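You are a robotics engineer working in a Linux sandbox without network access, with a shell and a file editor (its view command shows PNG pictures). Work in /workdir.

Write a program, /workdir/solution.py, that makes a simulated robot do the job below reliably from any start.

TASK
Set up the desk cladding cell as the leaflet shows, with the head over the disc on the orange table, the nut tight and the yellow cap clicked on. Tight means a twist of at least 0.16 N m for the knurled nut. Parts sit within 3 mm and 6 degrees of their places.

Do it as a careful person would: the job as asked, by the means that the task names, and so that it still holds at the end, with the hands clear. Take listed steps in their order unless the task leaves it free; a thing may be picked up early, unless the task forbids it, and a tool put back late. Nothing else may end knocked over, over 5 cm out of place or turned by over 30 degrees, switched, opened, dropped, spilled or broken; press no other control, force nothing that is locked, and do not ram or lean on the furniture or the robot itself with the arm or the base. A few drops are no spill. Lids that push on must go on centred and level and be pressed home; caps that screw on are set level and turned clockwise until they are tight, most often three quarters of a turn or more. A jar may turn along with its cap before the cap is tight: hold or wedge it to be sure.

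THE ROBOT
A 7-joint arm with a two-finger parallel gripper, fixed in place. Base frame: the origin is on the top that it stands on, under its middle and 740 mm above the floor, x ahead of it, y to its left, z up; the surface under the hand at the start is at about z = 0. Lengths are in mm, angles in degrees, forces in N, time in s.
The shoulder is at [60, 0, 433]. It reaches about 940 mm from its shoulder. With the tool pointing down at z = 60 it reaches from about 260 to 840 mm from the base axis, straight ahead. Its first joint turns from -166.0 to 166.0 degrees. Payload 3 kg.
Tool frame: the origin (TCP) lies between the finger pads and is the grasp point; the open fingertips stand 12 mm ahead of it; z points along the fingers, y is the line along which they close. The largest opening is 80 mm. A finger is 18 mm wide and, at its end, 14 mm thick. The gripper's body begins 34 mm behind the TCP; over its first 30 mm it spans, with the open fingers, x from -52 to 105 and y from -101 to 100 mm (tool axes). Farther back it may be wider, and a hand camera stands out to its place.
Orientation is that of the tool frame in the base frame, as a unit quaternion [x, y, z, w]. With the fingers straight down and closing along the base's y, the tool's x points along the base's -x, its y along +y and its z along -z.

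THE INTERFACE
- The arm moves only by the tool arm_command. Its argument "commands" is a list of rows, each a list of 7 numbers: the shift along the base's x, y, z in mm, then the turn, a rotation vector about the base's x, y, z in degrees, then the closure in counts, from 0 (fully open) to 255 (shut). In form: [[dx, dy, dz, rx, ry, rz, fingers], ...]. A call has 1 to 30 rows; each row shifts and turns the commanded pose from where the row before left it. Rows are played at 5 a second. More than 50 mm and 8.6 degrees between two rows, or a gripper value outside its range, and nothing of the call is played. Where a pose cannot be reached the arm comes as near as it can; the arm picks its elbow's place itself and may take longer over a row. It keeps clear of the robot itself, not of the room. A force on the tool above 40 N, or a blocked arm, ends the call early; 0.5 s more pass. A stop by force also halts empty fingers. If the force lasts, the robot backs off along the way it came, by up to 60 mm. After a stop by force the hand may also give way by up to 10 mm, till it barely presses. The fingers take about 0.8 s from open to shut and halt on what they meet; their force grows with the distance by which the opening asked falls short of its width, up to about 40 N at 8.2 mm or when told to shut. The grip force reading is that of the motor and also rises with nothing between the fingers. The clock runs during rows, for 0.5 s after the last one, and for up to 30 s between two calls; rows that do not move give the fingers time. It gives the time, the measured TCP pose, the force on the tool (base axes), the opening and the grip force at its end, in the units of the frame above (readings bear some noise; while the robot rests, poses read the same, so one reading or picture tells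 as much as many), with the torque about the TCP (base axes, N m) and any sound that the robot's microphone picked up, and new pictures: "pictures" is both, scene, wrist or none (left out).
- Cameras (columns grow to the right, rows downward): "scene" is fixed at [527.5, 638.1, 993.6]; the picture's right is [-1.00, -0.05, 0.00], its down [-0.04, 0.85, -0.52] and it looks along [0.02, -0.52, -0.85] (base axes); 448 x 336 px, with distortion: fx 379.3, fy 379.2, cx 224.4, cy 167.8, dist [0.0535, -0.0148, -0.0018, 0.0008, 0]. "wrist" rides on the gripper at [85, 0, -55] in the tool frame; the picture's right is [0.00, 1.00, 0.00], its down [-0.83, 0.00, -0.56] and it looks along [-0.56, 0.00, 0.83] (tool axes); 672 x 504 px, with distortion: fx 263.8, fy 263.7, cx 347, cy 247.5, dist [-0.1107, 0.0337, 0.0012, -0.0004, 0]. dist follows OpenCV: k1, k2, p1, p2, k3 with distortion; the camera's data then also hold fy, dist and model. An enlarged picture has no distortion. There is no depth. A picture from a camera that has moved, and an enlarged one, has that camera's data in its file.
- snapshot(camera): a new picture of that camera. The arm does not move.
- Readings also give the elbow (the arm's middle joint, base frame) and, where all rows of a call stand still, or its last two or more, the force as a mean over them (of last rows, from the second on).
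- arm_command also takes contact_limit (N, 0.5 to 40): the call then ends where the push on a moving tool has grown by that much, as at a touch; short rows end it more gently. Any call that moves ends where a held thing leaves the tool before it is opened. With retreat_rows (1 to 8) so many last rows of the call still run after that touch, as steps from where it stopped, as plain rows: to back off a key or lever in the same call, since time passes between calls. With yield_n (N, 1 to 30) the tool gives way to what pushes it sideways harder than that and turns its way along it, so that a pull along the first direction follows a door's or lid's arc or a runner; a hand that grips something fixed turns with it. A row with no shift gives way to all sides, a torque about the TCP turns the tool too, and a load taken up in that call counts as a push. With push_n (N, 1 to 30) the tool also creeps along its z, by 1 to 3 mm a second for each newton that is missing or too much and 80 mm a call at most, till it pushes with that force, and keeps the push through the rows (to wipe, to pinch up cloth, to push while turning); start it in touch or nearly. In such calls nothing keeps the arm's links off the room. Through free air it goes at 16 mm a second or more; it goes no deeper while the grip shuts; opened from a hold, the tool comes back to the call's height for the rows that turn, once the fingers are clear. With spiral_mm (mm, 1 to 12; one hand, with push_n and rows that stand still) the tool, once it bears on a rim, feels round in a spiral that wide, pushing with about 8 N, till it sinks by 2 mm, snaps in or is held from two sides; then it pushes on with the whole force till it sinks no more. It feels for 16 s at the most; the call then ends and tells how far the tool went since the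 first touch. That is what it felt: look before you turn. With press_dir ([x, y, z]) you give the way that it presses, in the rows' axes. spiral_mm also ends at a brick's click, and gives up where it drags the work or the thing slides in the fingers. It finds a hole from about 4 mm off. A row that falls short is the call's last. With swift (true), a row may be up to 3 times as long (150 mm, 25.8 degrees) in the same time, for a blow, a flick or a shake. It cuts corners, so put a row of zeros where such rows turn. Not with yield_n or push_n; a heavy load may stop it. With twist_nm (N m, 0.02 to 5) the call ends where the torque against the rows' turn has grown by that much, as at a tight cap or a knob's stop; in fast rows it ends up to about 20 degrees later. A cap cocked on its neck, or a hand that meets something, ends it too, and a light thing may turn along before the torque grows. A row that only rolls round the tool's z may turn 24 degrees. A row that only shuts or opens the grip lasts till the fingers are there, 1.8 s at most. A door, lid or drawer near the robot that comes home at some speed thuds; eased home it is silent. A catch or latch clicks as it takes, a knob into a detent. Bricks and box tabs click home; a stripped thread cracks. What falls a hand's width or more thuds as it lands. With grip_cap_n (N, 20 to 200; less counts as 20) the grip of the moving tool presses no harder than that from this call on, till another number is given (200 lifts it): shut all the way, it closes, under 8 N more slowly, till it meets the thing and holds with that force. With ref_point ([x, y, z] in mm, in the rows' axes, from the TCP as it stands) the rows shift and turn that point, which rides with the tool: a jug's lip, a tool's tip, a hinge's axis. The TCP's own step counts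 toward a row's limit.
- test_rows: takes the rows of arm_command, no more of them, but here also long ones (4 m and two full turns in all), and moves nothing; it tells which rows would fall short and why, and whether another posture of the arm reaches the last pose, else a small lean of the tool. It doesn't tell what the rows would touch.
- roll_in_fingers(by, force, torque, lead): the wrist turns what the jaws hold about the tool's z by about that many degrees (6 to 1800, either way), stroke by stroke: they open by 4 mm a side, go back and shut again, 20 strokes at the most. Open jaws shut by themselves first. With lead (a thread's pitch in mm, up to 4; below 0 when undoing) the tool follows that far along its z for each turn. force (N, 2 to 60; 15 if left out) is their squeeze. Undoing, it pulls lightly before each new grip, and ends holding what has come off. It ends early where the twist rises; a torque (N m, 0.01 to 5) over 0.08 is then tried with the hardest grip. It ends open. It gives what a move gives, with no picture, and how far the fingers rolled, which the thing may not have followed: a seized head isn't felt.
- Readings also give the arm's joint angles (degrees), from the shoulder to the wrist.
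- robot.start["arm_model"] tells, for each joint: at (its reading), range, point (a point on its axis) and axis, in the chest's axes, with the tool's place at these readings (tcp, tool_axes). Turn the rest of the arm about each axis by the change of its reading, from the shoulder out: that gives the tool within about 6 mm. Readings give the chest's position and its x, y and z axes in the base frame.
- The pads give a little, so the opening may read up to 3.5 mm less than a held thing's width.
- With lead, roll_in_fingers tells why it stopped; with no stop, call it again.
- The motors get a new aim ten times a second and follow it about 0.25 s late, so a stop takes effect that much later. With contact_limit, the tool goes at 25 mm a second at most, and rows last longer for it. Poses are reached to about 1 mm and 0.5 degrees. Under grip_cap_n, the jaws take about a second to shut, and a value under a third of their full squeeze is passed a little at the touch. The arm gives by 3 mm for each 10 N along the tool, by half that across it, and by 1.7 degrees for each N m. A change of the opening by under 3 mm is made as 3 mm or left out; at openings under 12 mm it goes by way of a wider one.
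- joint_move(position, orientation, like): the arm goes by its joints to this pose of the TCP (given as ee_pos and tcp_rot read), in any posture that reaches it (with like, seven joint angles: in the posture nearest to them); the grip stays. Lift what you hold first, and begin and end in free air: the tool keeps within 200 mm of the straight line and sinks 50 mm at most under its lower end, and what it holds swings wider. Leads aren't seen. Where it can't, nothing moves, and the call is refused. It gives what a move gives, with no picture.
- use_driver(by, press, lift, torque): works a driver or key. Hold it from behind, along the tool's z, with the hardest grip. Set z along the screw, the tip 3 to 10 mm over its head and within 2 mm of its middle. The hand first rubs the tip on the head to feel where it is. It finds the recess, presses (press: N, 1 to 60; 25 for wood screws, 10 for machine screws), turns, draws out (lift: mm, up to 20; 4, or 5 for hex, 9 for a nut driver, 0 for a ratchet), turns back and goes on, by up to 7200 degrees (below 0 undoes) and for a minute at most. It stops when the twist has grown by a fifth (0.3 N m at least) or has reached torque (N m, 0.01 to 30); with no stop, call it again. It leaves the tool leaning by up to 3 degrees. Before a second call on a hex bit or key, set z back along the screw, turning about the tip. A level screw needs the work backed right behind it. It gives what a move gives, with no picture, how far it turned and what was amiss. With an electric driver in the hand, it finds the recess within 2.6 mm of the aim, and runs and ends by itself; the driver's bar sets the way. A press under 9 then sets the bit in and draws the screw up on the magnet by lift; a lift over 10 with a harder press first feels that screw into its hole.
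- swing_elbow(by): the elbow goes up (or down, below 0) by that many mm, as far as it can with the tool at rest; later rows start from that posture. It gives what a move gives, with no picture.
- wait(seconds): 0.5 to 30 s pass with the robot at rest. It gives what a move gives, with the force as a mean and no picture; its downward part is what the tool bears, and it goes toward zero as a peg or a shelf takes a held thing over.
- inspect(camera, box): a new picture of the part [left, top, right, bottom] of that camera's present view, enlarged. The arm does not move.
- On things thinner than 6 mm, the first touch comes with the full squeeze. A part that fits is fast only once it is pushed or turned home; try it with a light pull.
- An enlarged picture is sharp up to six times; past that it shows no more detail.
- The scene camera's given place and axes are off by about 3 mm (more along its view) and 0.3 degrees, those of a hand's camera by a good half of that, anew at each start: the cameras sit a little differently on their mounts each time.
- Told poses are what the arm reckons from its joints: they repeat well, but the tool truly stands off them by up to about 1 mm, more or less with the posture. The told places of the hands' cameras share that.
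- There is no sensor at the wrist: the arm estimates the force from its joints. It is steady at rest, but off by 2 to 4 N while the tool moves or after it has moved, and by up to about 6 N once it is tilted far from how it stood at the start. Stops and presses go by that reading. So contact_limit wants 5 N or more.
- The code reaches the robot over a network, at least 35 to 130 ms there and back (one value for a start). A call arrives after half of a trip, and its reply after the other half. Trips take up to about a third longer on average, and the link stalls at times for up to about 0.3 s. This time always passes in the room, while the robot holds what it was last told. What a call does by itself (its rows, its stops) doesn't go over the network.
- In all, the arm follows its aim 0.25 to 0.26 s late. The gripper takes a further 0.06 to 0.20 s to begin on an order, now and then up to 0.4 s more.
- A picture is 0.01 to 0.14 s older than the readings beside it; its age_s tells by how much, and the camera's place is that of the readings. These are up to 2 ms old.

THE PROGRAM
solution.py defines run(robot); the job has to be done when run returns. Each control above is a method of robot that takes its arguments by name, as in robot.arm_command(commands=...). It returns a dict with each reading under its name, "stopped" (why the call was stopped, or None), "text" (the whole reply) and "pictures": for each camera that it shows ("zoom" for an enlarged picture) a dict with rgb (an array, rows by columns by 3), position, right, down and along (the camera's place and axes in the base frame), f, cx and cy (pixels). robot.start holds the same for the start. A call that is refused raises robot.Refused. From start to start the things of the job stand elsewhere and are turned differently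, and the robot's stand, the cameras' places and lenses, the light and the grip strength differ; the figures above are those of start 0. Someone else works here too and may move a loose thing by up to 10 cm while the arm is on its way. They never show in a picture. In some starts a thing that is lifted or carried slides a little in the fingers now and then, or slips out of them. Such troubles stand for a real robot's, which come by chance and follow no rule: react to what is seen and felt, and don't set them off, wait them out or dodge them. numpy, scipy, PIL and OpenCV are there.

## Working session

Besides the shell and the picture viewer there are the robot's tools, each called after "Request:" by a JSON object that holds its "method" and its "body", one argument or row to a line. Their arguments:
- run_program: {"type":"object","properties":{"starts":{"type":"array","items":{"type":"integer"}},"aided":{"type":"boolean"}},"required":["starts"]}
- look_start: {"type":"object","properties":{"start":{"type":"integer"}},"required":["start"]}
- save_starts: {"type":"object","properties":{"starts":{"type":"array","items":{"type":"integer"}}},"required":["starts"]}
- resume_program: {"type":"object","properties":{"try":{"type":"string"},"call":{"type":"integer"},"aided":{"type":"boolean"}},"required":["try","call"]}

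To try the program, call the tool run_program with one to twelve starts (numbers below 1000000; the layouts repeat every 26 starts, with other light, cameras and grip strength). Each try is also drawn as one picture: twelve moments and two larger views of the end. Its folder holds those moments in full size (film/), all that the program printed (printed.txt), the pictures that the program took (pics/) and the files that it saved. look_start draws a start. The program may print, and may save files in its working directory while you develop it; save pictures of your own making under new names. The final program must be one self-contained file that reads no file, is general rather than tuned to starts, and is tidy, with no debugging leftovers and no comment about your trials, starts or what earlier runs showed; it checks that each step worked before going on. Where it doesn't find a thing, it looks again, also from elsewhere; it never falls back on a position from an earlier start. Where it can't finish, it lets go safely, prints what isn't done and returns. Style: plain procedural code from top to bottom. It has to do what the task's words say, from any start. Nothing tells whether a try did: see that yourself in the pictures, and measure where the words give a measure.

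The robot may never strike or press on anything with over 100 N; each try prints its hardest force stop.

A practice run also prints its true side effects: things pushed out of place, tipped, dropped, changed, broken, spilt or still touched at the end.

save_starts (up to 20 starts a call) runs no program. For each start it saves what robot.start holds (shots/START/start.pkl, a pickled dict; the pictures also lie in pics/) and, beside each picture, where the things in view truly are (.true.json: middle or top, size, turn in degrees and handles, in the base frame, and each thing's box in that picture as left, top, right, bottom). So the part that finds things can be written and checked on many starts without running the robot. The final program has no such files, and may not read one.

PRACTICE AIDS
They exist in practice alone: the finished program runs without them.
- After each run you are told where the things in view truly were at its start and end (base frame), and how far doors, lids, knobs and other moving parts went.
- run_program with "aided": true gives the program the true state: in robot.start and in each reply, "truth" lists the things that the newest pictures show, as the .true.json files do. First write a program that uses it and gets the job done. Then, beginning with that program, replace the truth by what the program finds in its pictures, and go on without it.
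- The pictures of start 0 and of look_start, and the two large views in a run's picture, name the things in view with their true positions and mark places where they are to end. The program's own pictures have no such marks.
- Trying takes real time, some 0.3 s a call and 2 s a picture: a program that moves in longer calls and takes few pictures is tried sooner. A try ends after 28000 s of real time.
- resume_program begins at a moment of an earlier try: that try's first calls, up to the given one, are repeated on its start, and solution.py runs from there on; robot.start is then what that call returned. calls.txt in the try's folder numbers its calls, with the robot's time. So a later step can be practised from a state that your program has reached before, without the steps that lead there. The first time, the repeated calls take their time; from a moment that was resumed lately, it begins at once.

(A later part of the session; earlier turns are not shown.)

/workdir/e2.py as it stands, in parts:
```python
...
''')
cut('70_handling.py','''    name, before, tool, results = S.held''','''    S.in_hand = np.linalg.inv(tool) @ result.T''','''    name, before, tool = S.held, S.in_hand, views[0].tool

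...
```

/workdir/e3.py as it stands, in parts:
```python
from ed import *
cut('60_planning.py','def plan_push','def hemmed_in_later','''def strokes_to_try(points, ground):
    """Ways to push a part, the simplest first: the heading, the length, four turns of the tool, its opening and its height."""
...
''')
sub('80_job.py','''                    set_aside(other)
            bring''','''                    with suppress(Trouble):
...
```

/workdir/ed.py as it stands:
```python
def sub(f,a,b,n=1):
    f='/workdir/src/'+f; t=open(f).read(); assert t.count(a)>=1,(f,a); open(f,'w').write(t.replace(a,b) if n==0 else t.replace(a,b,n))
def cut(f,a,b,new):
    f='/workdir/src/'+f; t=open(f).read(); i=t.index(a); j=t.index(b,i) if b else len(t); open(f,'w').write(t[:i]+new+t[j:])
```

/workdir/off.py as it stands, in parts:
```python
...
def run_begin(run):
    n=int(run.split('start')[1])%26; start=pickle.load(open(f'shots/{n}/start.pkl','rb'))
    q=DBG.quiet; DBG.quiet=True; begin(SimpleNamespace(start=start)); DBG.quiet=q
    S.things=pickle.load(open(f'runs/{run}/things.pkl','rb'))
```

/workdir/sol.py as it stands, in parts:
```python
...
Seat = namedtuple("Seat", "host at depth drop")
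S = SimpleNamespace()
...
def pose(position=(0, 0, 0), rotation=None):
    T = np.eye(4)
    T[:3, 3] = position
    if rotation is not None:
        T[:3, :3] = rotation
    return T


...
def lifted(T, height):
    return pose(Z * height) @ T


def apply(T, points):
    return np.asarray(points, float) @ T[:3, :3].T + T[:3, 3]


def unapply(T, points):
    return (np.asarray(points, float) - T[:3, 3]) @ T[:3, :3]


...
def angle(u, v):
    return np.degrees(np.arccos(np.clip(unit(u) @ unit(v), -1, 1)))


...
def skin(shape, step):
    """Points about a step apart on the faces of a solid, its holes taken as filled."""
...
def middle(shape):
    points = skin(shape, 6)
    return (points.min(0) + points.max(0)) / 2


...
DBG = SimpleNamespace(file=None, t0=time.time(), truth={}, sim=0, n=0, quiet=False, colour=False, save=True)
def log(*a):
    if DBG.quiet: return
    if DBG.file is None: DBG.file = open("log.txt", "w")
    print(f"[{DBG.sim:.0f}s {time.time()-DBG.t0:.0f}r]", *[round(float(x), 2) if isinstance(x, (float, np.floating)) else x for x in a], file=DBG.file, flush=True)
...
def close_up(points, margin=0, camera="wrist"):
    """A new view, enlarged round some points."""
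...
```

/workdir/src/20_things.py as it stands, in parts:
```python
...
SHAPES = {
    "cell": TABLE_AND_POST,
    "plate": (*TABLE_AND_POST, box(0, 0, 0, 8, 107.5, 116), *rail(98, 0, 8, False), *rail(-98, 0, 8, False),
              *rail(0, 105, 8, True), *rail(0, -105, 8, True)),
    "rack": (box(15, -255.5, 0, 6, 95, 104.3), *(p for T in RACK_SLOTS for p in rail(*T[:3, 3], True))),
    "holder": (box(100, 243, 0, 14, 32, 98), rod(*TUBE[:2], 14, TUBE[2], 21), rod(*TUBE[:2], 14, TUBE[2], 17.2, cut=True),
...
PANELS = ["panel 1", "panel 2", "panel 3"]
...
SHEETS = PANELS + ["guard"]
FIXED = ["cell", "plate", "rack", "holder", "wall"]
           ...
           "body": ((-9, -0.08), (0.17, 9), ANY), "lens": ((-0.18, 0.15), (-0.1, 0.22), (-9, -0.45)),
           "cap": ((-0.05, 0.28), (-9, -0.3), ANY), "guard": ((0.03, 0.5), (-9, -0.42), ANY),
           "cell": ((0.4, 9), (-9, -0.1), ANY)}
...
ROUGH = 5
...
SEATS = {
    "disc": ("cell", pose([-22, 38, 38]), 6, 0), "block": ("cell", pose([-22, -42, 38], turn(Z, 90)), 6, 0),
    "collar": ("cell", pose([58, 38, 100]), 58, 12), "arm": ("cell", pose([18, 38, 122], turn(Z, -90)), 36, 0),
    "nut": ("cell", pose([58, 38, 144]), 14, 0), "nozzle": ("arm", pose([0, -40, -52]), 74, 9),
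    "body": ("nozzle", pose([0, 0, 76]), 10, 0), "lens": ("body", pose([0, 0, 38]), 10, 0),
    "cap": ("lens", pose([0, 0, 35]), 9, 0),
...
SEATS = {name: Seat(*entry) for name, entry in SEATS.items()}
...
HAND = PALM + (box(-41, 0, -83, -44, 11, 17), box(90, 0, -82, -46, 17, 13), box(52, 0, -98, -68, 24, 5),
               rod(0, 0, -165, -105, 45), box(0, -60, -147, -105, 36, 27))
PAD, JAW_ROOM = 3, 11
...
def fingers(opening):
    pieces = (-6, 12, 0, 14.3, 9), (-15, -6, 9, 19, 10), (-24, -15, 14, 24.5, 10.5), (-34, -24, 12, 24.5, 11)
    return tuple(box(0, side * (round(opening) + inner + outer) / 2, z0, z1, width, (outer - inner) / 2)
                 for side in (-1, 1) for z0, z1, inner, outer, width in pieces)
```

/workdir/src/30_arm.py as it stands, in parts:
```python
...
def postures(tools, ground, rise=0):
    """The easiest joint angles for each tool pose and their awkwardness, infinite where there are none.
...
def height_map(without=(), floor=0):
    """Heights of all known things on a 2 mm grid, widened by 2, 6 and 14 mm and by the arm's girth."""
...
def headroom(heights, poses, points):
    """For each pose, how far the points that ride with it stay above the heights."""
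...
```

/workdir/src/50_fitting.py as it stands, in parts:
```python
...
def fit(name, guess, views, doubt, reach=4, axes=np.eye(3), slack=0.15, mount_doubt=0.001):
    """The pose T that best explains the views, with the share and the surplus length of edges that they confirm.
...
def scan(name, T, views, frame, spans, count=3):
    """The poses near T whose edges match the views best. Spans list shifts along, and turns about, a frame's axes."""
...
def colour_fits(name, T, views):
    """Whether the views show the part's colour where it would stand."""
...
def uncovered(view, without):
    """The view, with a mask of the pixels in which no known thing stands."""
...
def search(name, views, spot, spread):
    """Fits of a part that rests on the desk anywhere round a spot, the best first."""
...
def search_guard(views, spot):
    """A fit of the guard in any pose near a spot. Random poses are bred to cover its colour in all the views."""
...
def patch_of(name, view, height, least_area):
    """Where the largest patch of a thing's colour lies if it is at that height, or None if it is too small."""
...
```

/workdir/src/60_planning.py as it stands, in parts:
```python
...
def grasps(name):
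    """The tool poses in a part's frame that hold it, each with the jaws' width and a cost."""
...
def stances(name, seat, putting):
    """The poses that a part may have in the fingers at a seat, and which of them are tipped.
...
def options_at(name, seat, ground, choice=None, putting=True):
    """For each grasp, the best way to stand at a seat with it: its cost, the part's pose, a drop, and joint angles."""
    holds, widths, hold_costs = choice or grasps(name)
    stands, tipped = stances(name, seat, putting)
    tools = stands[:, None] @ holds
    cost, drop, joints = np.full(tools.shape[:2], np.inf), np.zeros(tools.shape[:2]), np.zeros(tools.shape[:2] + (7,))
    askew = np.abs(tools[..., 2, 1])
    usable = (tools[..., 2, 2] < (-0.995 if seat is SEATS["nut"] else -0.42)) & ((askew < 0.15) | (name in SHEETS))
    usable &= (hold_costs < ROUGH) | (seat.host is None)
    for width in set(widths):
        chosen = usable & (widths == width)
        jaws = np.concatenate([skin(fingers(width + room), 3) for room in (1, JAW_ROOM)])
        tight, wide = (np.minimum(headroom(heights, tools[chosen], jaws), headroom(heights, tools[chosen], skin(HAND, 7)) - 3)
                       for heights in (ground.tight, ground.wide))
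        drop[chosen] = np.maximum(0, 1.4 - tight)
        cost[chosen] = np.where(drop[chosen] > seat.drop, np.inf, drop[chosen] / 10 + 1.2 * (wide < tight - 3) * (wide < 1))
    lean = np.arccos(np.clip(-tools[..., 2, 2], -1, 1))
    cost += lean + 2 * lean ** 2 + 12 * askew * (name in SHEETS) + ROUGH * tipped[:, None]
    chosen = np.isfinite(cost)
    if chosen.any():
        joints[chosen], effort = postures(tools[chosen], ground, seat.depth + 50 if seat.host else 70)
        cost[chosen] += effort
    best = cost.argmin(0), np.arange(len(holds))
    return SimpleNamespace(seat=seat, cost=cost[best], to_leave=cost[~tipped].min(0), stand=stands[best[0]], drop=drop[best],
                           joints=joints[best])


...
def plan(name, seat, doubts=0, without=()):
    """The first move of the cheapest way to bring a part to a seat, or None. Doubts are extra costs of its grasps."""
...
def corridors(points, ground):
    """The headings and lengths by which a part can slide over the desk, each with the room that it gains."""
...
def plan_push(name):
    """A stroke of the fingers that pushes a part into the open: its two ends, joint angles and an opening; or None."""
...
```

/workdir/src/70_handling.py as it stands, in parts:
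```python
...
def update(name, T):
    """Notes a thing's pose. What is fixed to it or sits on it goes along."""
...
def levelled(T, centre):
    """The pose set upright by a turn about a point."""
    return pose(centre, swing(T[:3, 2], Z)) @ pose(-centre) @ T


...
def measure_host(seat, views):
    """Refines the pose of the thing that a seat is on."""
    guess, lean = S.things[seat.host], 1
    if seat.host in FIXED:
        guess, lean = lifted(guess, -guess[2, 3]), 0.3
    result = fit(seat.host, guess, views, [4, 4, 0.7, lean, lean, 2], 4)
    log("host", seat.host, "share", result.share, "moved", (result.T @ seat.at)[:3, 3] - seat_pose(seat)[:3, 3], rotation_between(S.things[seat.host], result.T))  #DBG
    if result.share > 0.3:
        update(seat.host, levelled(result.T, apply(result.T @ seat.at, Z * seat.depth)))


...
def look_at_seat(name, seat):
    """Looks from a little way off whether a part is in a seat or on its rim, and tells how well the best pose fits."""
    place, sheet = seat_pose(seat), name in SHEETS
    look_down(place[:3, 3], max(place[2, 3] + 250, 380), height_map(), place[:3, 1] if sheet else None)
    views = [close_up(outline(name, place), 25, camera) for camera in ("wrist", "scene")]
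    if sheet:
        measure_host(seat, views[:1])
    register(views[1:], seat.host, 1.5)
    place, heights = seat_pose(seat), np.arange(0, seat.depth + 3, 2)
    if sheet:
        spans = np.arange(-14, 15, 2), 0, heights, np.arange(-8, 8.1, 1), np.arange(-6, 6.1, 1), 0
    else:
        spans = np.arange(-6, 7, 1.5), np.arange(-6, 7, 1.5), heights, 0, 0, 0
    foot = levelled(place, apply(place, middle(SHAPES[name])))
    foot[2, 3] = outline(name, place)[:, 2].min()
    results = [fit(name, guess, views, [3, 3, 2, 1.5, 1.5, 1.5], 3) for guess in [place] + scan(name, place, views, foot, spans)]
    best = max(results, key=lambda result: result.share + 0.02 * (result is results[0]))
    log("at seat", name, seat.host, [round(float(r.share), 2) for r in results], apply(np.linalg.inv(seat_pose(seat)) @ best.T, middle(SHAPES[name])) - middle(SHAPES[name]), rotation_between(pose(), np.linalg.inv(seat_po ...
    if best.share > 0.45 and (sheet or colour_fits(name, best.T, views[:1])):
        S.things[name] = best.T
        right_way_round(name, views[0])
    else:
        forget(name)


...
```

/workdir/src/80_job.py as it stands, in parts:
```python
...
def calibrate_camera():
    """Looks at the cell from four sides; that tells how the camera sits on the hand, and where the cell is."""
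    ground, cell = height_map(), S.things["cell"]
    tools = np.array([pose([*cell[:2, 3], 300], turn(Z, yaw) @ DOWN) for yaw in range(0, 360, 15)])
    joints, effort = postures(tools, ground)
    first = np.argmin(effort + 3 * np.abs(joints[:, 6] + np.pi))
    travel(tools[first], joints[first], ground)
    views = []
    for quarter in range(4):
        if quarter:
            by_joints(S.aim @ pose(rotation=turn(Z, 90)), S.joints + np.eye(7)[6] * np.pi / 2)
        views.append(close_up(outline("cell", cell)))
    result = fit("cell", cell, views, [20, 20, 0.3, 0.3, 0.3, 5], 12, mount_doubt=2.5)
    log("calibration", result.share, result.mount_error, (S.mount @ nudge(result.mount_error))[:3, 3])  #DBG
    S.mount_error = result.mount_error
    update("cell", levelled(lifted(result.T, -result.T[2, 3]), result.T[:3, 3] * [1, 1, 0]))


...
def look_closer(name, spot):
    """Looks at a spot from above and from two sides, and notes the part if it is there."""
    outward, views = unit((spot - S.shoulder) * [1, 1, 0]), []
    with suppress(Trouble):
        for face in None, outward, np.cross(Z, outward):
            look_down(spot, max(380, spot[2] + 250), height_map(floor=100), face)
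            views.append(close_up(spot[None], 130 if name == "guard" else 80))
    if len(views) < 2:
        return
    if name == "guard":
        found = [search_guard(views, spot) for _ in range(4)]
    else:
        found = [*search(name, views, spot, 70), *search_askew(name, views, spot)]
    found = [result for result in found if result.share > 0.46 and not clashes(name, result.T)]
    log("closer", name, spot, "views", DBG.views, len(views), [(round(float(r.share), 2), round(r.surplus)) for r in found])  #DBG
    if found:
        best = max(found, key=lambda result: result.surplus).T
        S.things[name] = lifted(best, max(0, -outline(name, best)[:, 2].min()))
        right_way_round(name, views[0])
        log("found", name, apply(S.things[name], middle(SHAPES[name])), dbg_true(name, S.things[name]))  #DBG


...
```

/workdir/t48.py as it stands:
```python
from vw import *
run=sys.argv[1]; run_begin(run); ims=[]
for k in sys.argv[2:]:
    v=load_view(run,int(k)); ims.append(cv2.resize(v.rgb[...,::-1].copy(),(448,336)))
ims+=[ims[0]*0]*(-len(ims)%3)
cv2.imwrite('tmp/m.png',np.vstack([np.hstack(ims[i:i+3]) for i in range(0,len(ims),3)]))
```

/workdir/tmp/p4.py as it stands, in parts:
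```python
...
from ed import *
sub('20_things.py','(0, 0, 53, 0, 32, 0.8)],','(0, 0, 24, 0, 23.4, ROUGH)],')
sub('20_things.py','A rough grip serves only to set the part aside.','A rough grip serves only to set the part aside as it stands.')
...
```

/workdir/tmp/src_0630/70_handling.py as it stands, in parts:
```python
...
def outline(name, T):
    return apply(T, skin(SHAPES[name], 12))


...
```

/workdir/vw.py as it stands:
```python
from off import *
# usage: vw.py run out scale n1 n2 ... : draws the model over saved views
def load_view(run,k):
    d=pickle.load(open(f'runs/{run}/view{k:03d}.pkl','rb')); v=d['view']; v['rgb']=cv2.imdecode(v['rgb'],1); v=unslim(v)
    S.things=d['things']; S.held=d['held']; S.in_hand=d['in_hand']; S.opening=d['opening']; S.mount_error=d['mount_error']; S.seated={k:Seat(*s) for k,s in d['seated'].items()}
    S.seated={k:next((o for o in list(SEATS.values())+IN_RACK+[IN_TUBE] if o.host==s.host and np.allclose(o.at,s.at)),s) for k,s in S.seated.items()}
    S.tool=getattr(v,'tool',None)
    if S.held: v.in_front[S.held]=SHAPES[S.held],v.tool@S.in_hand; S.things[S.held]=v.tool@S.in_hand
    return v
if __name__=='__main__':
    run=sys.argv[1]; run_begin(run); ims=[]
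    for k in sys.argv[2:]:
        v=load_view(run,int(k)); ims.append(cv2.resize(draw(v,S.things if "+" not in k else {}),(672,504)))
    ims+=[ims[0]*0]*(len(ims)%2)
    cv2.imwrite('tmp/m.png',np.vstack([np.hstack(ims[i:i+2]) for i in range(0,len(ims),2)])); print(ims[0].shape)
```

```bash
cd /workdir; for s in 0 6; do python3 lg.py 031_start$s 'DROP|TROUBLE|plan guard|push|found|closer|patch|grip guard|stopped|seated guard|held guard|short|part guard' | awk '/DROP/{p=1} p||/^==/' | uniq | cut -c1-170; done
```

```text
== 031_start0
295 DROP True [-47.62 37.99 52.4]
323 patch guard [288.35 -119.3 25.] 9537.98
329 closer guard [288.35 -119.3 25.] views 63 3 [(0.58 103) (0.58 105) (0.58 104) (0.58 104)]
329 found guard [293.6 -122.91 23.21] TRUE-EST [-0.6 1.9 0.8] tilt 90/89.5
329 plan guard to rack stopover cost 16.66 1.78 2.81 grip [0. -13.08 26.] leans [40 50] askew [-1 0] drop 0.0
344 part guard share 0.56 0.63 moved [-0.07 1.2 0.66] [-0.29 -0.19 -0.1]
347 part guard share 0.56 0.55 moved [-0.12 0.13 0.27] [-0.13 0.06 -0.03]
352 grip guard 52 51.3 [1.4 -0.3 1.6]
356 refused 3 [-28. 12. -2. 152. 6. 56. 2.] [-77. 17. 7. 149. 54. 55. -164.] it found no way there; nothing moved
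362 held guard share 0.61 4 moved [-0.37 -0.17 0.16] [-0.04 0.63 0.16] first 0.61 0.66 TRUE-EST [-0.4 0.2 -0.4] tilt 90/89.8
366 held guard share 0.61 4 moved [-0.01 -0.06 0.45] [-0. -0.04 0.09] first 0.61 0.65 TRUE-EST [-0.4 -0.6 0.2] tilt 90/89.8
373 short [-0.15 0.24 0.75] [1.2 0.2 0.6]
382 seated guard 9.98 6.13 TRUE-EST [-1.1 -0.2 -2.1] tilt 90/89.6
382 TROUBLE the guard does not sit right
386 plan guard to plate final cost 8.22 4.41 2.31 grip [0. 0. 43.] leans [60 30] askew [-6 0] drop 0.0
400 . [293.6 -265.9 189.4] stopped: the force on the tool passed its limit at 40 N (the readings are from after the stop)
400 TROUBLE the arm stopped 25 mm short: the force on the tool passed its limit at 40 N (the readings are from after the stop)
402 plan guard to plate final cost 8.63 4.41 2.32 grip [-10. 0. 43.] leans [60 30] askew [-6 0] drop 0.0
413 . [293.4 -268.2 190.0] stopped: the force on the tool passed its limit at 40 N (the readings are from after the stop)
413 TROUBLE the arm stopped 35 mm short: the force on the tool passed its limit at 40 N (the readings are from after the stop)
415 plan guard to plate final cost 9.03 4.41 2.32 grip [-20. 0. 43.] leans [60 30] askew [-6 0] drop 0.0
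427 part guard share 0.12 0.15 moved [-0.46 -0.43 0.06] [-0.17 0.19 0.05]
427 TROUBLE the guard is not where it was
441 patch guard [307.81 -251.58 25.] 3380.87
447 closer guard [307.81 -251.58 25.] views 80 3 [(0.51 53) (0.54 73) (0.52 55) (0.54 72)]
447 found guard [273. -258.8 107.25] TRUE-EST [-0. 0.8 -16.3] tilt 90/89.7
447 plan guard to plate final cost 7.86 3.23 2.33 grip [-20. 0. 43.] leans [60 30] askew [0 0] drop 0.0
465 part guard share 0.65 0.74 moved [0.44 0.44 0.] [-0.08 0.08 0.07]
467 part guard share 0.67 0.85 moved [-0.06 -0.06 0.] [-0.01 0.01 0.05]
470 grip guard 4 3.8 [1.8 -0.8 -0.5]
482 held guard share 0.54 4 moved [0.03 -0.05 0.2] [-0.03 0.14 -0.06] first 0.54 0.31 TRUE-EST [-11.2 -11.6 -1.1] tilt 180/0.3
486 held guard share 0.52 4 moved [-1. -0.04 -0.17] [-0.07 0.03 0.07] first 0.52 0.44 TRUE-EST [-12.2 -11.7 -0.6] tilt 180/0.4
500 short [3.11 2.72 8.33] [-0.3 -0.7 -2.3]
507 seated guard 15.52 5.21 TRUE-EST [-0.3 0.6 0.7] tilt 175/5.2
507 TROUBLE the guard does not sit right
510 plan guard to plate final cost 3.33 1.87 1.47 grip [0. 0. 34.] leans [5 10] askew [1 0] drop 0.0
521 part guard share 0.62 0.77 moved [-1.18 1.18 0.02] [0.65 0.65 0.07]
524 part guard share 0.62 0.72 moved [-0.04 0.05 -0.] [-0.07 -0.07 -0.02]
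527 grip guard 4 3.8 [2.4 -2.2 -0.3]
540 held guard share 0.69 4 moved [0.51 -0.11 -0.04] [-0.22 -0.34 0.09] first 0.69 0.89 TRUE-EST [0.2 -0. 0.4] tilt 180/0.3
544 held guard share 0.75 4 moved [-0.03 -0. -0.22] [-0.06 0.38 -0.04] first 0.75 0.92 TRUE-EST [-0.6 0.3 0.1] tilt 180/0.2
558 short [0.96 0.76 -0.04] [-0.1 -0.5 1.]
564 seated guard 0.67 0.48 TRUE-EST [-1. 0.5 0.1] tilt 180/0.5
== 031_start6
296 DROP True [-75.93 89.04 99.84]
301 . [292.8 -35.0 192.2] out of reach approached as far as the arm can: row 2 (row 2: joint 4 at its end (1 is at the shoulder); short by 14.0 mm and 0.0 degrees)
311 patch guard [316.13 -41.54 25.] 8371.3
317 closer guard [316.13 -41.54 25.] views 57 3 [(0.68 171) (0.68 171) (0.68 171) (0.68 171)]
317 found guard [314.37 -38.98 17.6] TRUE-EST [0.6 1. 0.4] tilt 67/65.9
317 push guard [397.48 -109.28 23.49] [362.24 -79.71 23.49] tight [140. 40. 270. -1.44 -1.54 10.06 0. 4.81] [0.04 0.14]
340 part guard share 0.74 0.87 moved [0.17 1.48 -0.35] [1.02 -0.05 0.03]
361 patch guard [287.5 -10.42 25.] 8634.61
367 closer guard [287.5 -10.42 25.] views 68 3 [(0.7 183) (0.7 183) (0.7 183) (0.7 182)]
367 found guard [288.87 -9.72 18.15] TRUE-EST [-0.9 0.7 -2.2] tilt 69/66.2
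367 TROUBLE there is no way to take the guard
388 seated guard 8.96 6.72 TRUE-EST [-150.9 -142.1 -24.9] tilt 69/6.7
388 plan guard to plate final cost 3.5 0.4 1.2 grip [10. 0. 43.] leans [2 0] askew [-2 0] drop 0.0
397 part guard share 0.37 0.56 moved [-1.15 1.16 0.19] [0.16 0.21 -0.27]
399 part guard share 0.27 0.37 moved [-0.18 0.18 0.03] [0.12 0.13 -0.07]
402 grip guard 4 0.0 [2.3 -0.2 2.6]
404 TROUBLE the fingers did not get hold of the guard
412 patch guard [400.49 -8.13 25.] 3497.07
418 closer guard [400.49 -8.13 25.] views 78 3 [(0.68 112) (0.68 111) (0.68 111) (0.68 111)]
418 found guard [288.74 -9.86 17.02] TRUE-EST [-0.7 0.9 -1.] tilt 69/67.9
418 TROUBLE there is no way to take the guard
440 patch guard [338.87 -55.9 25.] 2168.21
447 closer guard [338.87 -55.9 25.] views 82 3 [(0.64 118) (0.65 118) (0.65 118) (0.64 117)]
447 found guard [288.82 -10.02 17.39] TRUE-EST [-0.8 1. -1.4] tilt 69/66.7
447 TROUBLE there is no way to take the guard
471 patch guard [288.01 -4.56 25.] 10240.17
477 closer guard [288.01 -4.56 25.] views 88 3 [(0.68 166) (0.68 168) (0.68 168) (0.68 166)]
477 found guard [288.86 -10.09 18.15] TRUE-EST [-0.9 1.1 -2.1] tilt 69/65.9
477 TROUBLE there is no way to take the guard
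497 seated guard 9.52 6.9 TRUE-EST [-150.8 -142.1 -25.6] tilt 69/6.9
497 plan guard to plate final cost 3.45 0.65 0.47 grip [0. 0. 48.] leans [10 10] askew [-2 0] drop 0.0
505 part guard share 0.37 0.53 moved [-1.01 1.01 0.17] [-0.07 -0.05 -0.13]
507 part guard share 0.34 0.48 moved [-0.24 0.22 0.04] [0.37 0.38 -0.03]
511 grip guard 4 0.0 [1.7 2.6 2.7]
512 TROUBLE the fingers did not get hold of the guard
520 patch guard [400.9 -8.32 25.] 3472.81
526 closer guard [400.9 -8.32 25.] views 98 3 [(0.67 108) (0.67 107) (0.67 107) (0.67 108)]
526 found guard [288.43 -9.98 16.95] TRUE-EST [-0.4 1. -0.9] tilt 69/67.8
526 TROUBLE there is no way to take the guard
547 patch guard [339.02 -56.06 25.] 2119.83
554 closer guard [339.02 -56.06 25.] views 102 3 [(0.67 159) (0.67 159) (0.67 159) (0.67 158)]
554 found guard [288.5 -9.83 16.81] TRUE-EST [-0.5 0.8 -0.8] tilt 69/67.5
554 TROUBLE there is no way to take the guard
580 patch guard [287.53 -10.11 25.] 8604.88
586 closer guard [287.53 -10.11 25.] views 110 3 [(0.7 184) (0.7 185) (0.7 184) (0.7 184)]
586 found guard [288.78 -9.87 17.98] TRUE-EST [-0.8 0.9 -2.] tilt 69/66.2
586 TROUBLE there is no way to take the guard
606 seated guard 13.23 7.15 TRUE-EST [-156.8 -146.5 -22.9] tilt 69/7.2
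606 plan guard to plate final cost 3.23 0.49 0.0 grip [10. 0. 48.] leans [2 0] askew [-2 0] drop 0.0
614 part guard share 0.18 0.24 moved [0.05 -0.05 -0.01] [-0.72 -0.44 -1.55]
616 part guard share 0.18 0.22 moved [-0.69 0.72 0.11] [0.02 0.09 -0.49]
620 grip guard 4 0.0 [1.7 1.6 2.2]
621 TROUBLE the fingers did not get hold of the guard
629 patch guard [400.57 -8.46 25.] 3488.38
635 closer guard [400.57 -8.46 25.] views 120 3 [(0.67 106) (0.68 108) (0.68 108) (0.68 108)]
635 found guard [288.58 -9.83 16.95] TRUE-EST [-0.6 0.8 -0.9] tilt 69/67.8
635 TROUBLE there is no way to take the guard
```

```bash
cd /workdir && python3 lg.py 031_start4 'DROP|TROUBLE|plan |push|found|closer|grip |stopped|seated|held |short|truth green' -v | awk '/plan guard/{p=1} p||/^==/' | uniq | cut -c1-170 | head -50; python3 t48.py 031_start6 55 56 57 66 67 68
```

```text
== 031_start4
213 plan guard to rack final cost 1.01 0.37 0.64 grip [0. 0. 34.] leans [10 10] askew [0 0] drop 0.0
232 grip guard 4 4.0 [1. 1.1 1.9]
236 held guard share 0.61 4 moved [0.86 -0.06 -0.5] [-0.11 -0.02 0.05] first 0.61 0.9 TRUE-EST [-0.1 -0.3 0.2] tilt 0/0.3
240 held guard share 0.64 4 moved [-0.06 -0.07 0.07] [0.05 -0.11 0.07] first 0.64 0.89 TRUE-EST [-0.1 -0.1 0.5] tilt 0/0.3
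254 short [-0.68 0.54 -0.25] [0.1 1.1 3.]
261 seated guard 0.67 0.16 TRUE-EST [0. 0.2 0.] tilt 0/0.2
261 plan panel 3 to plate final cost 1.76 1.08 0.68 grip [0. 0. 107.] leans [20 20] askew [0 0] drop 0.0
279 grip panel 3 4 4.0 [-1. -0.8 1.9]
283 held panel 3 share 0.63 4 moved [-3.79 -0.01 4.26] [0.03 0.06 0.16] first 0.5 0.65 TRUE-EST [-2.4 -0.5 5.] tilt 0/0.1
283 TROUBLE the panel 3 has slid in the fingers
286 held panel 3 share 0.62 4 moved [1.49 -0.06 -4.56] [-0.1 -0.18 -0.04] first 0.48 0.36 TRUE-EST [-2.4 0.4 0.2] tilt 0/0.1
286 plan panel 3 to plate final cost 3.2 0.0 3.2 grip [-2.43 0.09 107.26] leans [20 20] askew [0 0] drop 0.0
295 held panel 3 share 0.66 4 moved [-1.91 0.13 4.51] [-0.02 0.21 -0.03] first 0.56 0.79 TRUE-EST [-3.6 -0.4 5.3] tilt 0/0.2
295 TROUBLE the panel 3 has slid in the fingers
298 held panel 3 share 0.63 4 moved [2.3 -0.13 -5.27] [-0.12 -0.09 -0.01] first 0.5 0.47 TRUE-EST [-2.3 -0.4 -0.7] tilt 0/0.3
298 plan panel 3 to rack stopover cost 5.53 0.0 0.7 grip [-2.41 0.21 106.41] leans [20 20] askew [0 0] drop 0.0
310 held panel 3 share 0.64 4 moved [-1.15 -0.08 1.6] [0.25 -0.01 0.06] first 0.64 0.72 TRUE-EST [-3.9 0.1 1.1] tilt 0/0.0
314 held panel 3 share 0.63 4 moved [2.07 -0.33 -0.75] [0.09 -0.01 0.15] first 0.63 0.81 TRUE-EST [-1.7 0. 0.] tilt 0/0.1
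321 . [331.2 183.4 137.9] F [-0.1 0.4 0.4] op 4.0 31.3 q [30 15 1 152 21 37 11] stopped in row 5: TOUCH
325 . [334.8 183.2 134.9] F [1.9 0.2 0.4] op 4.0 31.4 q [30 15 1 153 21 33 11] stopped in row 6: TOUCH
326 . [335.3 183.5 134.1] F [0.1 0.4 -0.7] op 4.0 30.7 q [30 15 1 153 21 33 11] stopped in row 4: TOUCH
326 short [6.35 0.96 18.37] [0.1 0.4 -0.7]
328 . [332.8 183.4 131.5] F [2.2 1.6 0.6] op 4.0 31.3 q [30 15 1 154 21 31 11] stopped in row 6: TOUCH
328 short [5.19 0.78 15.73] [2.2 1.6 0.6]
328 TROUBLE the panel 3 does not go in
330 held panel 3 share 0.62 4 moved [-0.03 0.13 0.73] [-0.08 -1. 0.12] first 0.62 0.82 TRUE-EST [-0.8 0.1 1.] tilt 0/0.8
330 plan panel 3 to rack stopover cost 5.56 0.0 0.75 grip [-0.23 0.22 107.6] leans [21 21] askew [-1 0] drop 0.0
342 held panel 3 share 0.66 4 moved [-0.77 0.12 0.5] [-0.07 -0.16 -0.24] first 0.66 0.84 TRUE-EST [-1.4 0.5 1.6] tilt 1/0.3
346 held panel 3 share 0.66 4 moved [-0.52 0.22 0.53] [-0.03 -0.28 -0.14] first 0.66 0.83 TRUE-EST [-1.6 0.3 1.8] tilt 0/0.5
353 . [331.4 184.2 137.9] F [-0.5 0.6 1.2] op 4.0 31.4 q [29 15 1 152 21 38 11] stopped in row 7: TOUCH
357 . [335.0 184.1 134.0] F [0.2 1.7 0.5] op 4.0 31.5 q [29 15 2 152 21 35 12] stopped in row 8: TOUCH
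358 . [334.5 184.1 132.5] F [0.1 1.7 4.1] op 4.0 30.7 q [29 15 2 153 21 33 11] stopped in row 4: TOUCH
358 short [6.03 1.78 12.37] [0.1 1.7 4.1]
360 . [333.2 184.3 131.7] F [3.1 -0.5 0.1] op 4.0 30.8 q [29 15 2 153 21 33 12] stopped in row 4: TOUCH
360 short [5.43 1.54 11.55] [3.1 -0.5 0.1]
360 TROUBLE the panel 3 does not go in
361 held panel 3 share 0.64 4 moved [0.21 -0.09 -0.66] [0.09 -0.67 0.16] first 0.64 0.79 TRUE-EST [-0.4 -0.4 1.] tilt 0/0.5
361 plan panel 3 to rack stopover cost 5.59 0.0 0.78 grip [-0.22 0.03 108.34] leans [22 22] askew [-1 0] drop 0.0
374 held panel 3 share 0.67 4 moved [-1.03 -0.03 0.31] [0.01 -0.16 -0.08] first 0.67 0.87 TRUE-EST [-1.2 -0.3 2.4] tilt 0/0.3
378 held panel 3 share 0.68 4 moved [-0.27 -0.02 -0.02] [-0.02 0.01 0.03] first 0.68 0.87 TRUE-EST [-1.2 0.5 2.6] tilt 0/0.3
388 . [336.1 183.6 135.9] F [0.8 0.6 -0.3] op 4.0 30.9 q [28 16 2 151 20 37 11] stopped in row 5: TOUCH
390 . [336.2 183.4 135.4] F [-0.1 0.4 0.8] op 4.0 30.7 q [28 16 2 151 20 37 11] stopped in row 3: TOUCH
390 short [5.37 -0.01 13.9] [-0.1 0.4 0.8]
392 . [332.0 183.5 131.5] F [0.2 1.1 1.8] op 4.0 31.1 q [29 16 2 153 20 34 12] stopped in row 7: TOUCH
392 short [4.37 -0.8 9.89] [0.2 1.1 1.8]
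392 TROUBLE the panel 3 does not go in
393 held panel 3 share 0.65 4 moved [-0.12 -0.07 -0.96] [0.06 -0.81 0.03] first 0.65 0.79 TRUE-EST [-0.9 -0.3 1.2] tilt 0/0.7
393 plan panel 3 to rack stopover cost 5.64 0.0 0.83 grip [-1.01 0.13 108.29] leans [23 23] askew [-1 0] drop 0.0
405 held panel 3 share 0.65 4 moved [-1.61 0.08 -0.51] [-0.04 -0.2 -0.09] first 0.65 0.86 TRUE-EST [-3.1 0.2 2.2] tilt 0/0.3
```

View /workdir/tmp/m.png

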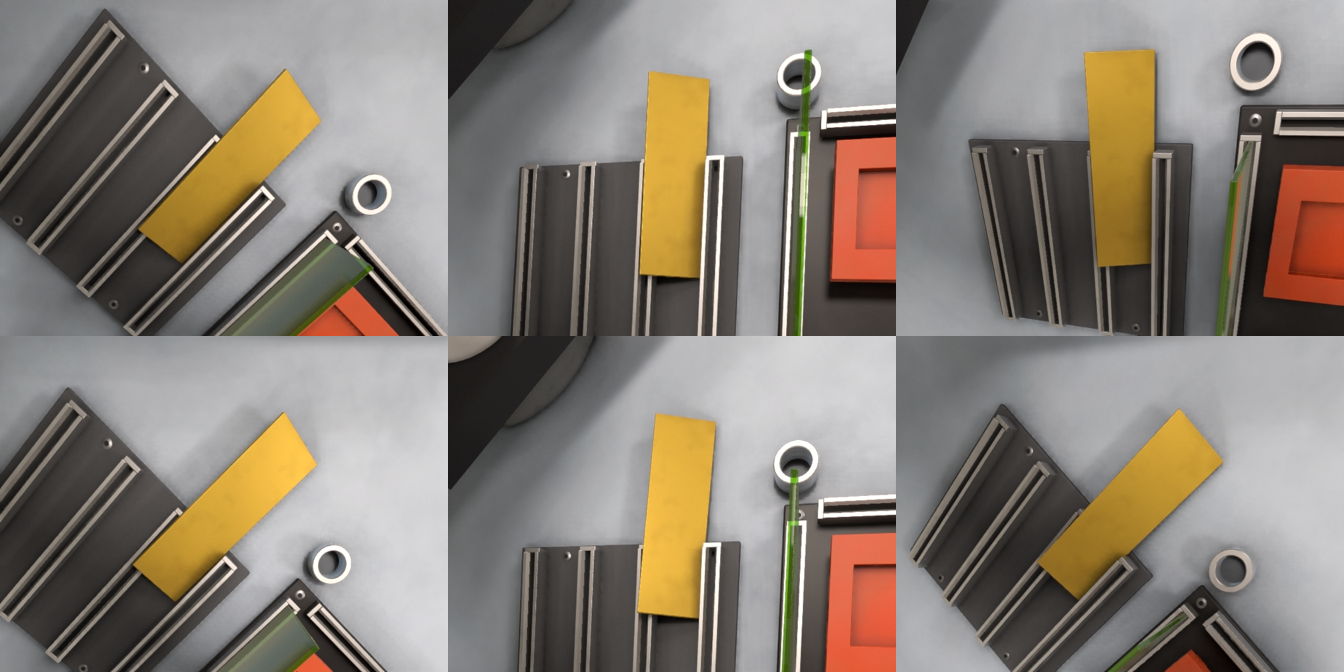

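```bash
cd /workdir && python3 lg.py 031_start4 'view|register|host|corner' -v 280:330 | tr '\n' ';' | cut -c1-900; K=$(python3 lg.py 031_start4 'view' -v 283:287 | awk 'NR>1{print $3}' | tr '\n' ' '); python3 vw.py 031_start4 $K
```

```text
== 031_start4;283 view 52;283 view 53;283 host plate share 0.45 moved [-1.79 1.11 -2.47] [1.02 -0.07 -0.13];283 register plate 0.71 [1.03 -2.37 -1.56] [0.45 0.71 0.47 0.34];286 view 54;286 view 55;295 view 56;295 view 57;295 host plate share 0.39 moved [0.22 0.77 0.87] [0.6 -0. 0.12];295 register plate 0.7 [1.43 -2.24 -1.14] [0.48 0.7 0.48 0.34];298 view 58;298 view 59;310 view 60;310 view 61;310 host rack share 0.5 moved [0.41 1.37 1.54] [0.23 -0.06 -0.06];310 register rack 0.52 [2.41 -0.93 -0.47] [0.47 0.52 0.48 0.5];314 view 62;314 view 63;314 host rack share 0.47 moved [-0.15 0.47 0.11] [0.15 -0.1 0.03];314 register rack 0.44 [-0.24 1.04 -0.69] [0.44 0.43 0.3 0.42];318 corner [5.1 5.1 4.6 4.6 4.1 4.1];330 view 64;330 view 65;
(504, 672, 3)
```

View /workdir/tmp/m.png

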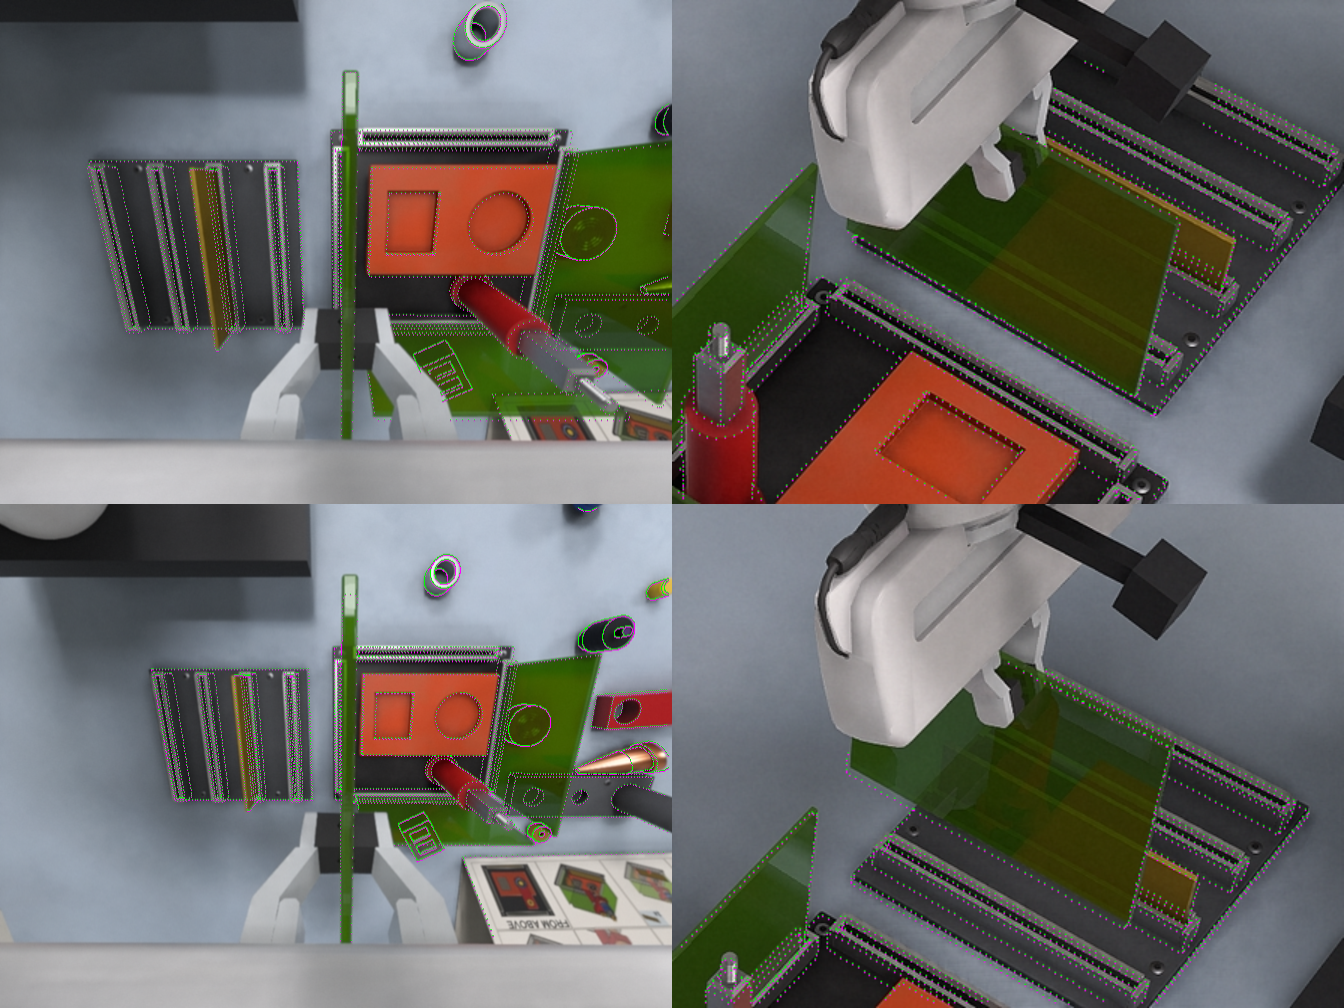

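```bash
cd /workdir && cat > t53.py <<'E'
from vw import *
import re
DBG.quiet=True
def cases(run):
    last=0; prev=None
    for l in open(f'runs/{run}/log.txt'):
        m=re.search(r'view (\d+)$',l.strip())
        if m: last=int(m[1])
        m=re.search(r'host (\w+) share ([\d.]+)',l)
        if m: yield last-1,m[1],float(m[2])
out=[]
for pat in sys.argv[1:]:
  for run in sorted(glob.glob('runs/'+pat)):
    run=run[5:]; run_begin(run); C0=S.things['cell']; pk=None
    for k,host,share in cases(run):
        second=pk==k-2; pk=k
        if second or host not in FIXED: continue
        v=load_view(run,k); G=lifted(S.things[host],-S.things[host][2,3]); D=[4,4,.7,.3,.3,2]
        a=fit(host,G,[v],D,4); b=fit(host,C0,[v],D,4)
        span=np.arange(-5,5.1,1.); cs=[fit(host,T,[v],D,2) for T in scan(host,C0,[v],pose(apply(C0,middle(SHAPES[host]))),[span,span,(-1.5,0,1.5),0,0,(-.6,0,.6)])]
        c=max(cs,key=lambda r:r.share); mid=middle(SHAPES[host]); best=max(a,b,c,key=lambda r:r.share)
        d=[np.linalg.norm(apply(r.T,mid)-apply(best.T,mid)) for r in (a,b,c)]
        out.append((host,[a.share,b.share,c.share],d,apply(best.T,mid)-apply(C0,mid),apply(best.T,mid)-apply(G,mid)))
        if max(d)>1.2: print(run,k,host,np.round(out[-1][1],2),np.round(d,1),out[-1][3].round(1),out[-1][4].round(1),flush=True)
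for h in set(o[0] for o in out):
    O=[o for o in out if o[0]==h]; print(h,len(O),np.mean([o[1] for o in O],0),'bad',np.sum([np.array(o[2])>1.2 for o in O],0),'from C0',np.percentile([np.linalg.norm(o[3]) for o in O],[50,90,100]),'from last',np.percentile([np.linalg.norm(o[4]) for o in O],[50,90,100]))
E
python3 t53.py '031_start*' > tmp/a.txt & python3 t53.py '029_start*' > tmp/b.txt; wait; cat tmp/a.txt tmp/b.txt | cut -c1-200
```

```text
031_start0 66 rack [0.57 0.57 0.59] [2.2 1.6 0. ] [ 1.2  1.7 -1.8] [ 1.1  0.9 -1.8]
031_start2 30 plate [0.53 0.52 0.51] [0.  0.  1.3] [-0.2 -0.1 -0.4] [ 0.2  0.  -0.4]
031_start2 77 rack [0.61 0.62 0.62] [1.8 2.3 0. ] [ 2.3 -0.  -1.4] [ 1.8 -1.  -1.4]
031_start20 66 rack [0. 0. 0.] [0.  0.6 7.3] [ 0.4 -0.4  0. ] [0. 0. 0.]
031_start4 44 rack [0.54 0.53 0.57] [1.4 1.1 0. ] [ 2.   0.7 -0.4] [ 2.3  0.4 -0.4]
031_start4 52 plate [0.45 0.53 0.53] [1.8 0.  0.2] [-0.2 -1.  -0.2] [-1.9 -1.9 -0.2]
031_start4 56 plate [0.39 0.52 0.52] [3.1 0.  0.2] [-0.3 -1.3 -0. ] [-0.4 -3.  -0. ]
031_start4 60 rack [0.5  0.52 0.52] [3.9 0.  0.1] [ 0.2 -0.2 -0.1] [ 0.1 -2.6 -0.1]
031_start4 66 rack [0.46 0.52 0.52] [4.9 0.5 0. ] [ 0.2  0.1 -0.7] [-0.  -4.  -0.7]
031_start4 72 rack [0.46 0.53 0.54] [5.5 0.4 0. ] [-0.  -0.  -0.5] [-0.5 -4.6 -0.5]
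031_start4 78 rack [0.46 0.54 0.54] [6. 0. 0.] [ 0.1 -0.2 -0.1] [-0.3 -5.4 -0.1]
031_start4 84 rack [0.45 0.52 0.53] [6.1 0.6 0. ] [ 0.2  0.  -0.6] [-0.3 -5.1 -0.6]
031_start4 90 rack [0.42 0.51 0.51] [4.5 0.1 0. ] [-0.1 -0.1 -0. ] [-0.6 -5.3 -0. ]
031_start4 98 plate [0.33 0.5  0.49] [2.9 0.  0.3] [-0.2  0.2 -1.9] [-0.7 -3.2 -1.9]
031_start4 102 plate [0.39 0.58 0.58] [4.  0.1 0. ] [-0.2  0.2 -1.4] [ 0.1 -3.4 -1.4]
031_start4 106 plate [0.42 0.56 0.57] [4.4 0.  0. ] [-0.2  0.1 -1.1] [-0.1 -4.6 -1.1]
031_start4 110 rack [0.39 0.54 0.54] [3.7 0.  0. ] [1.7 1.4 0. ] [ 2.  -3.5  0. ]
031_start4 114 rack [0.41 0.54 0.54] [4.8 0.3 0. ] [ 2.3  1.1 -0.2] [ 0.9 -3.9 -0.2]
031_start4 120 rack [0.42 0.55 0.55] [4.5 0.3 0. ] [ 2.3  1.2 -0.1] [ 0.  -4.9 -0.1]
031_start4 126 rack [0.39 0.55 0.55] [4.8 0.  0. ] [1.5 1.3 0.1] [-0.8 -4.3  0.1]
031_start4 132 rack [0.38 0.54 0.54] [5.1 0.3 0. ] [1.9 1.1 0. ] [-0.1 -4.8  0. ]
031_start4 138 rack [0.39 0.54 0.55] [4.8 1.9 0. ] [2.3 1.2 0.1] [-0.9 -4.6  0.1]
031_start4 142 rack [0.37 0.54 0.54] [4.7 0.  0. ] [2.2 1.2 0.3] [-0.7 -4.6  0.3]
031_start4 148 rack [0.39 0.52 0.52] [5.2 0.  0.9] [2.5 1.3 0.6] [ 0.1 -4.5  0.6]
031_start4 154 rack [0.39 0.54 0.54] [4.8 0.  0.1] [2.3 0.9 0.1] [-1.  -5.1  0.1]
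031_start4 160 rack [0.41 0.55 0.55] [4.7 0.1 0. ] [2.2 1.3 0.2] [-0.4 -4.5  0.2]
031_start4 166 rack [0.4  0.56 0.55] [4.7 0.  0.1] [2.2 0.9 0.1] [-1.1 -5.1  0.1]
031_start4 170 rack [0.36 0.54 0.54] [4.2 0.2 0. ] [ 2.   0.8 -0.1] [-0.7 -4.7 -0.1]
031_start4 176 rack [0.39 0.53 0.53] [4.7 0.6 0. ] [2.8 1.5 1.1] [-0.7 -4.2  1.1]
plate 33 [0.57 0.59 0.59] bad [5 0 1] from C0 [0.6  1.19 1.89] from last [0.91 2.95 4.73]
rack 40 [0.49 0.55 0.55] bad [22  3  1] from C0 [1.79 2.6  3.34] from last [2.44 5.17 5.37]
029_start31 32 holder [0.5  0.5  0.53] [2.3 2.3 0. ] [ 0.2  2.  -1.5] [-0.2  1.7 -1.5]
029_start31 46 cell [0.79 0.79 0.79] [1.4 1.4 0. ] [-0.9  0.5  1.3] [-1.5  0.4  1.3]
029_start31 60 cell [0.71 0.71 0.68] [0.  0.  1.2] [0.5 0.3 0. ] [ 0.2 -0.3  0. ]
029_start46 36 cell [0.71 0.7  0.71] [1.3 1.3 0. ] [-0.2  1.   1.4] [-0.1  0.9  1.4]
029_start46 58 cell [0.55 0.55 0.56] [1.9 2.  0. ] [-0.4 -1.6 -1.5] [-0.3 -1.3 -1.5]
029_start50 36 cell [0.72 0.72 0.72] [0.  0.  1.4] [ 0.4 -0.9 -0. ] [ 0.2 -0.3 -0. ]
029_start50 135 rack [0.57 0.57 0.62] [1.8 1.5 0. ] [ 2.  -1.   0.3] [ 1.9 -1.7  0.3]
029_start54 50 cell [0.7  0.69 0.71] [1.6 1.6 0. ] [-0.4  0.2  1.4] [-1.   0.5  1.4]
holder 2 [0.58 0.58 0.6 ] bad [1 1 0] from C0 [1.5  2.31 2.51] from last [1.49 2.11 2.26]
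cell 41 [0.73 0.73 0.73] bad [4 4 2] from C0 [0.58 1.08 2.24] from last [0.55 1.26 2.05]
rack 7 [0.62 0.62 0.62] bad [1 1 0] from C0 [1.35 1.82 2.27] from last [1.41 2.05 2.58]
plate 30 [0.58 0.58 0.58] bad [0 0 0] from C0 [0.77 1.32 1.97] from last [0.86 1.75 2.61]
```

```bash
cd /workdir && cat > tmp/e1.py <<'E'
from ed import *
f='70_handling.py'
cut(f,'''    guess, lean = S.things[seat.host], 1''','''    log("host"''','''    guesses, lean = [S.things[seat.host]], 1
    if seat.host in FIXED:
        near, frame = np.arange(-5, 6), pose(apply(S.cell, middle(SHAPES[seat.host])))
        guesses, lean = [S.cell] + scan(seat.host, S.cell, views, frame, [near, near, 0, 0, 0, (-0.6, 0, 0.6)]), 0.3
    results = [fit(seat.host, guess, views, [4, 4, 0.7, lean, lean, 2], 2 if k else 4) for k, guess in enumerate(guesses)]
    result = max(results, key=lambda other: other.share + 0.015 * (other is results[0]))
''')
f='80_job.py'
sub(f,'''    update("cell", levelled(lifted(result.T, -result.T[2, 3]), result.T[:3, 3] * [1, 1, 0]))
''','''    S.cell = levelled(lifted(result.T, -result.T[2, 3]), result.T[:3, 3] * [1, 1, 0])
    update("cell", S.cell)
''')
sub(f,'views.append(close_up(spot[None], 130 if name == "guard" else 80))','views.append(close_up(spot + [0 * Z, 140 * Z], 110) if name == "guard" else close_up(spot[None], 80))')
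f='60_planning.py'
sub(f,'''    usable &= (hold_costs < ROUGH) | (seat.host is None)
''','''    usable &= (hold_costs < ROUGH) | (seat.host is None)
    usable &= (widths > 10) | (tools[..., 2, 3] > outline(name, stands[0])[:, 2].max() - 32) | (name != "guard")
''')
f='70_handling.py'
sub(f,'(sheet or colour_fits(name, best.T, views[:1]))','(name in PANELS or colour_fits(name, best.T, views[:1]))')
sub('20_things.py','"guard": ((0.03, 0.5)','"guard": ((0.03, 0.57)')
E
PYTHONPATH=. python3 tmp/e1.py; python3 build.py; sed -i "s/S.things=pickle.load(open(f'runs\/{run}\/things.pkl','rb'))/S.things=pickle.load(open(f'runs\/{run}\/things.pkl','rb')); S.cell=S.things['cell']/" off.py; grep -n 'survey\|S.things\b.*=' fake.py | head; cat > t54.py <<'E'
from vw import *
run=sys.argv[1]; run_begin(run); ks=list(map(int,sys.argv[2].split(',')))
views=[load_view(run,k) for k in ks]; S.things.pop('guard',None); S.held=None
for n in sys.argv[3:]: S.things.pop(n)
spot=patch_of('guard',uncovered(views[0],FIXED+SHEETS),25,1200)
T=S.things['guard']=max([search_guard(views,spot) for _ in range(2)],key=lambda r:r.surplus).T
print('in cell',unapply(S.cell,apply(T,middle(SHAPES['guard']))),'robot',unapply(S.cell,S.shoulder))
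ground=height_map(['guard']); H,W,C=grasps('guard'); stands,_=stances('guard',Seat(None,T,20,0),False)
tools=(stands[:,None]@H[W>10]).reshape(-1,4,4); hs=np.tile(H[W>10],(len(stands),1,1)); ok=tools[:,2,2]<-.42; tools,hs=tools[ok],hs[ok]
jaws=np.concatenate([skin(fingers(52+r),3) for r in (1,JAW_ROOM)]); a=headroom(ground.tight,tools,jaws); b=headroom(ground.tight,tools,skin(HAND,7))-3; j,e=postures(tools,ground,70)
for k in np.flatnonzero(a>0): print(apply(hs[k],PAD*Z).round(),round(angle(-Z,tools[k,:3,2])),tools[k,:3,3].round(),'cam',tools[k,2,0].round(1),'jaws',a[k].round(1),'hand',b[k].round(),'effort',e[k].round(1))
t=time.time(); print(plan('guard',SEATS['guard']) is not None, time.time()-t); print(list(corridors(apply(T,skin(SHAPES['guard'],5)),ground))); print(plan_push('guard') is not None)
E
python3 t54.py 031_start6 66,67,68 collar | cut -c1-200
```

```text
27:    T=S.things[n]; p=plan_push(n); S.robot.width=0; _push(n); S.things[n]=pose((p[1][:3,3]-p[0][:3,3])*.9)@T
29:def survey():
30:    S.things=pickle.load(open(f'tmp/things{S.n}.pkl','rb'))
31:    S.things['wall']=S.things['cell']
33:sol.survey=survey
[0s 0r] patch guard [285.14  -8.11  25.  ] 8357.68
[0s 1r]    cand guard [289.4   -9.61  25.47] [288.87  -9.72  15.52] normal [0.25 0.32 0.91] 0.7 183
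[0s 2r]    cand guard [290.09 -10.35  25.24] [288.87  -9.72  15.51] normal [0.25 0.32 0.91] 0.7 183
in cell [ -98.73 -202.86   15.52] robot [-267.25 -358.17  433.3 ]
False 8.160066843032837
[]
False
```

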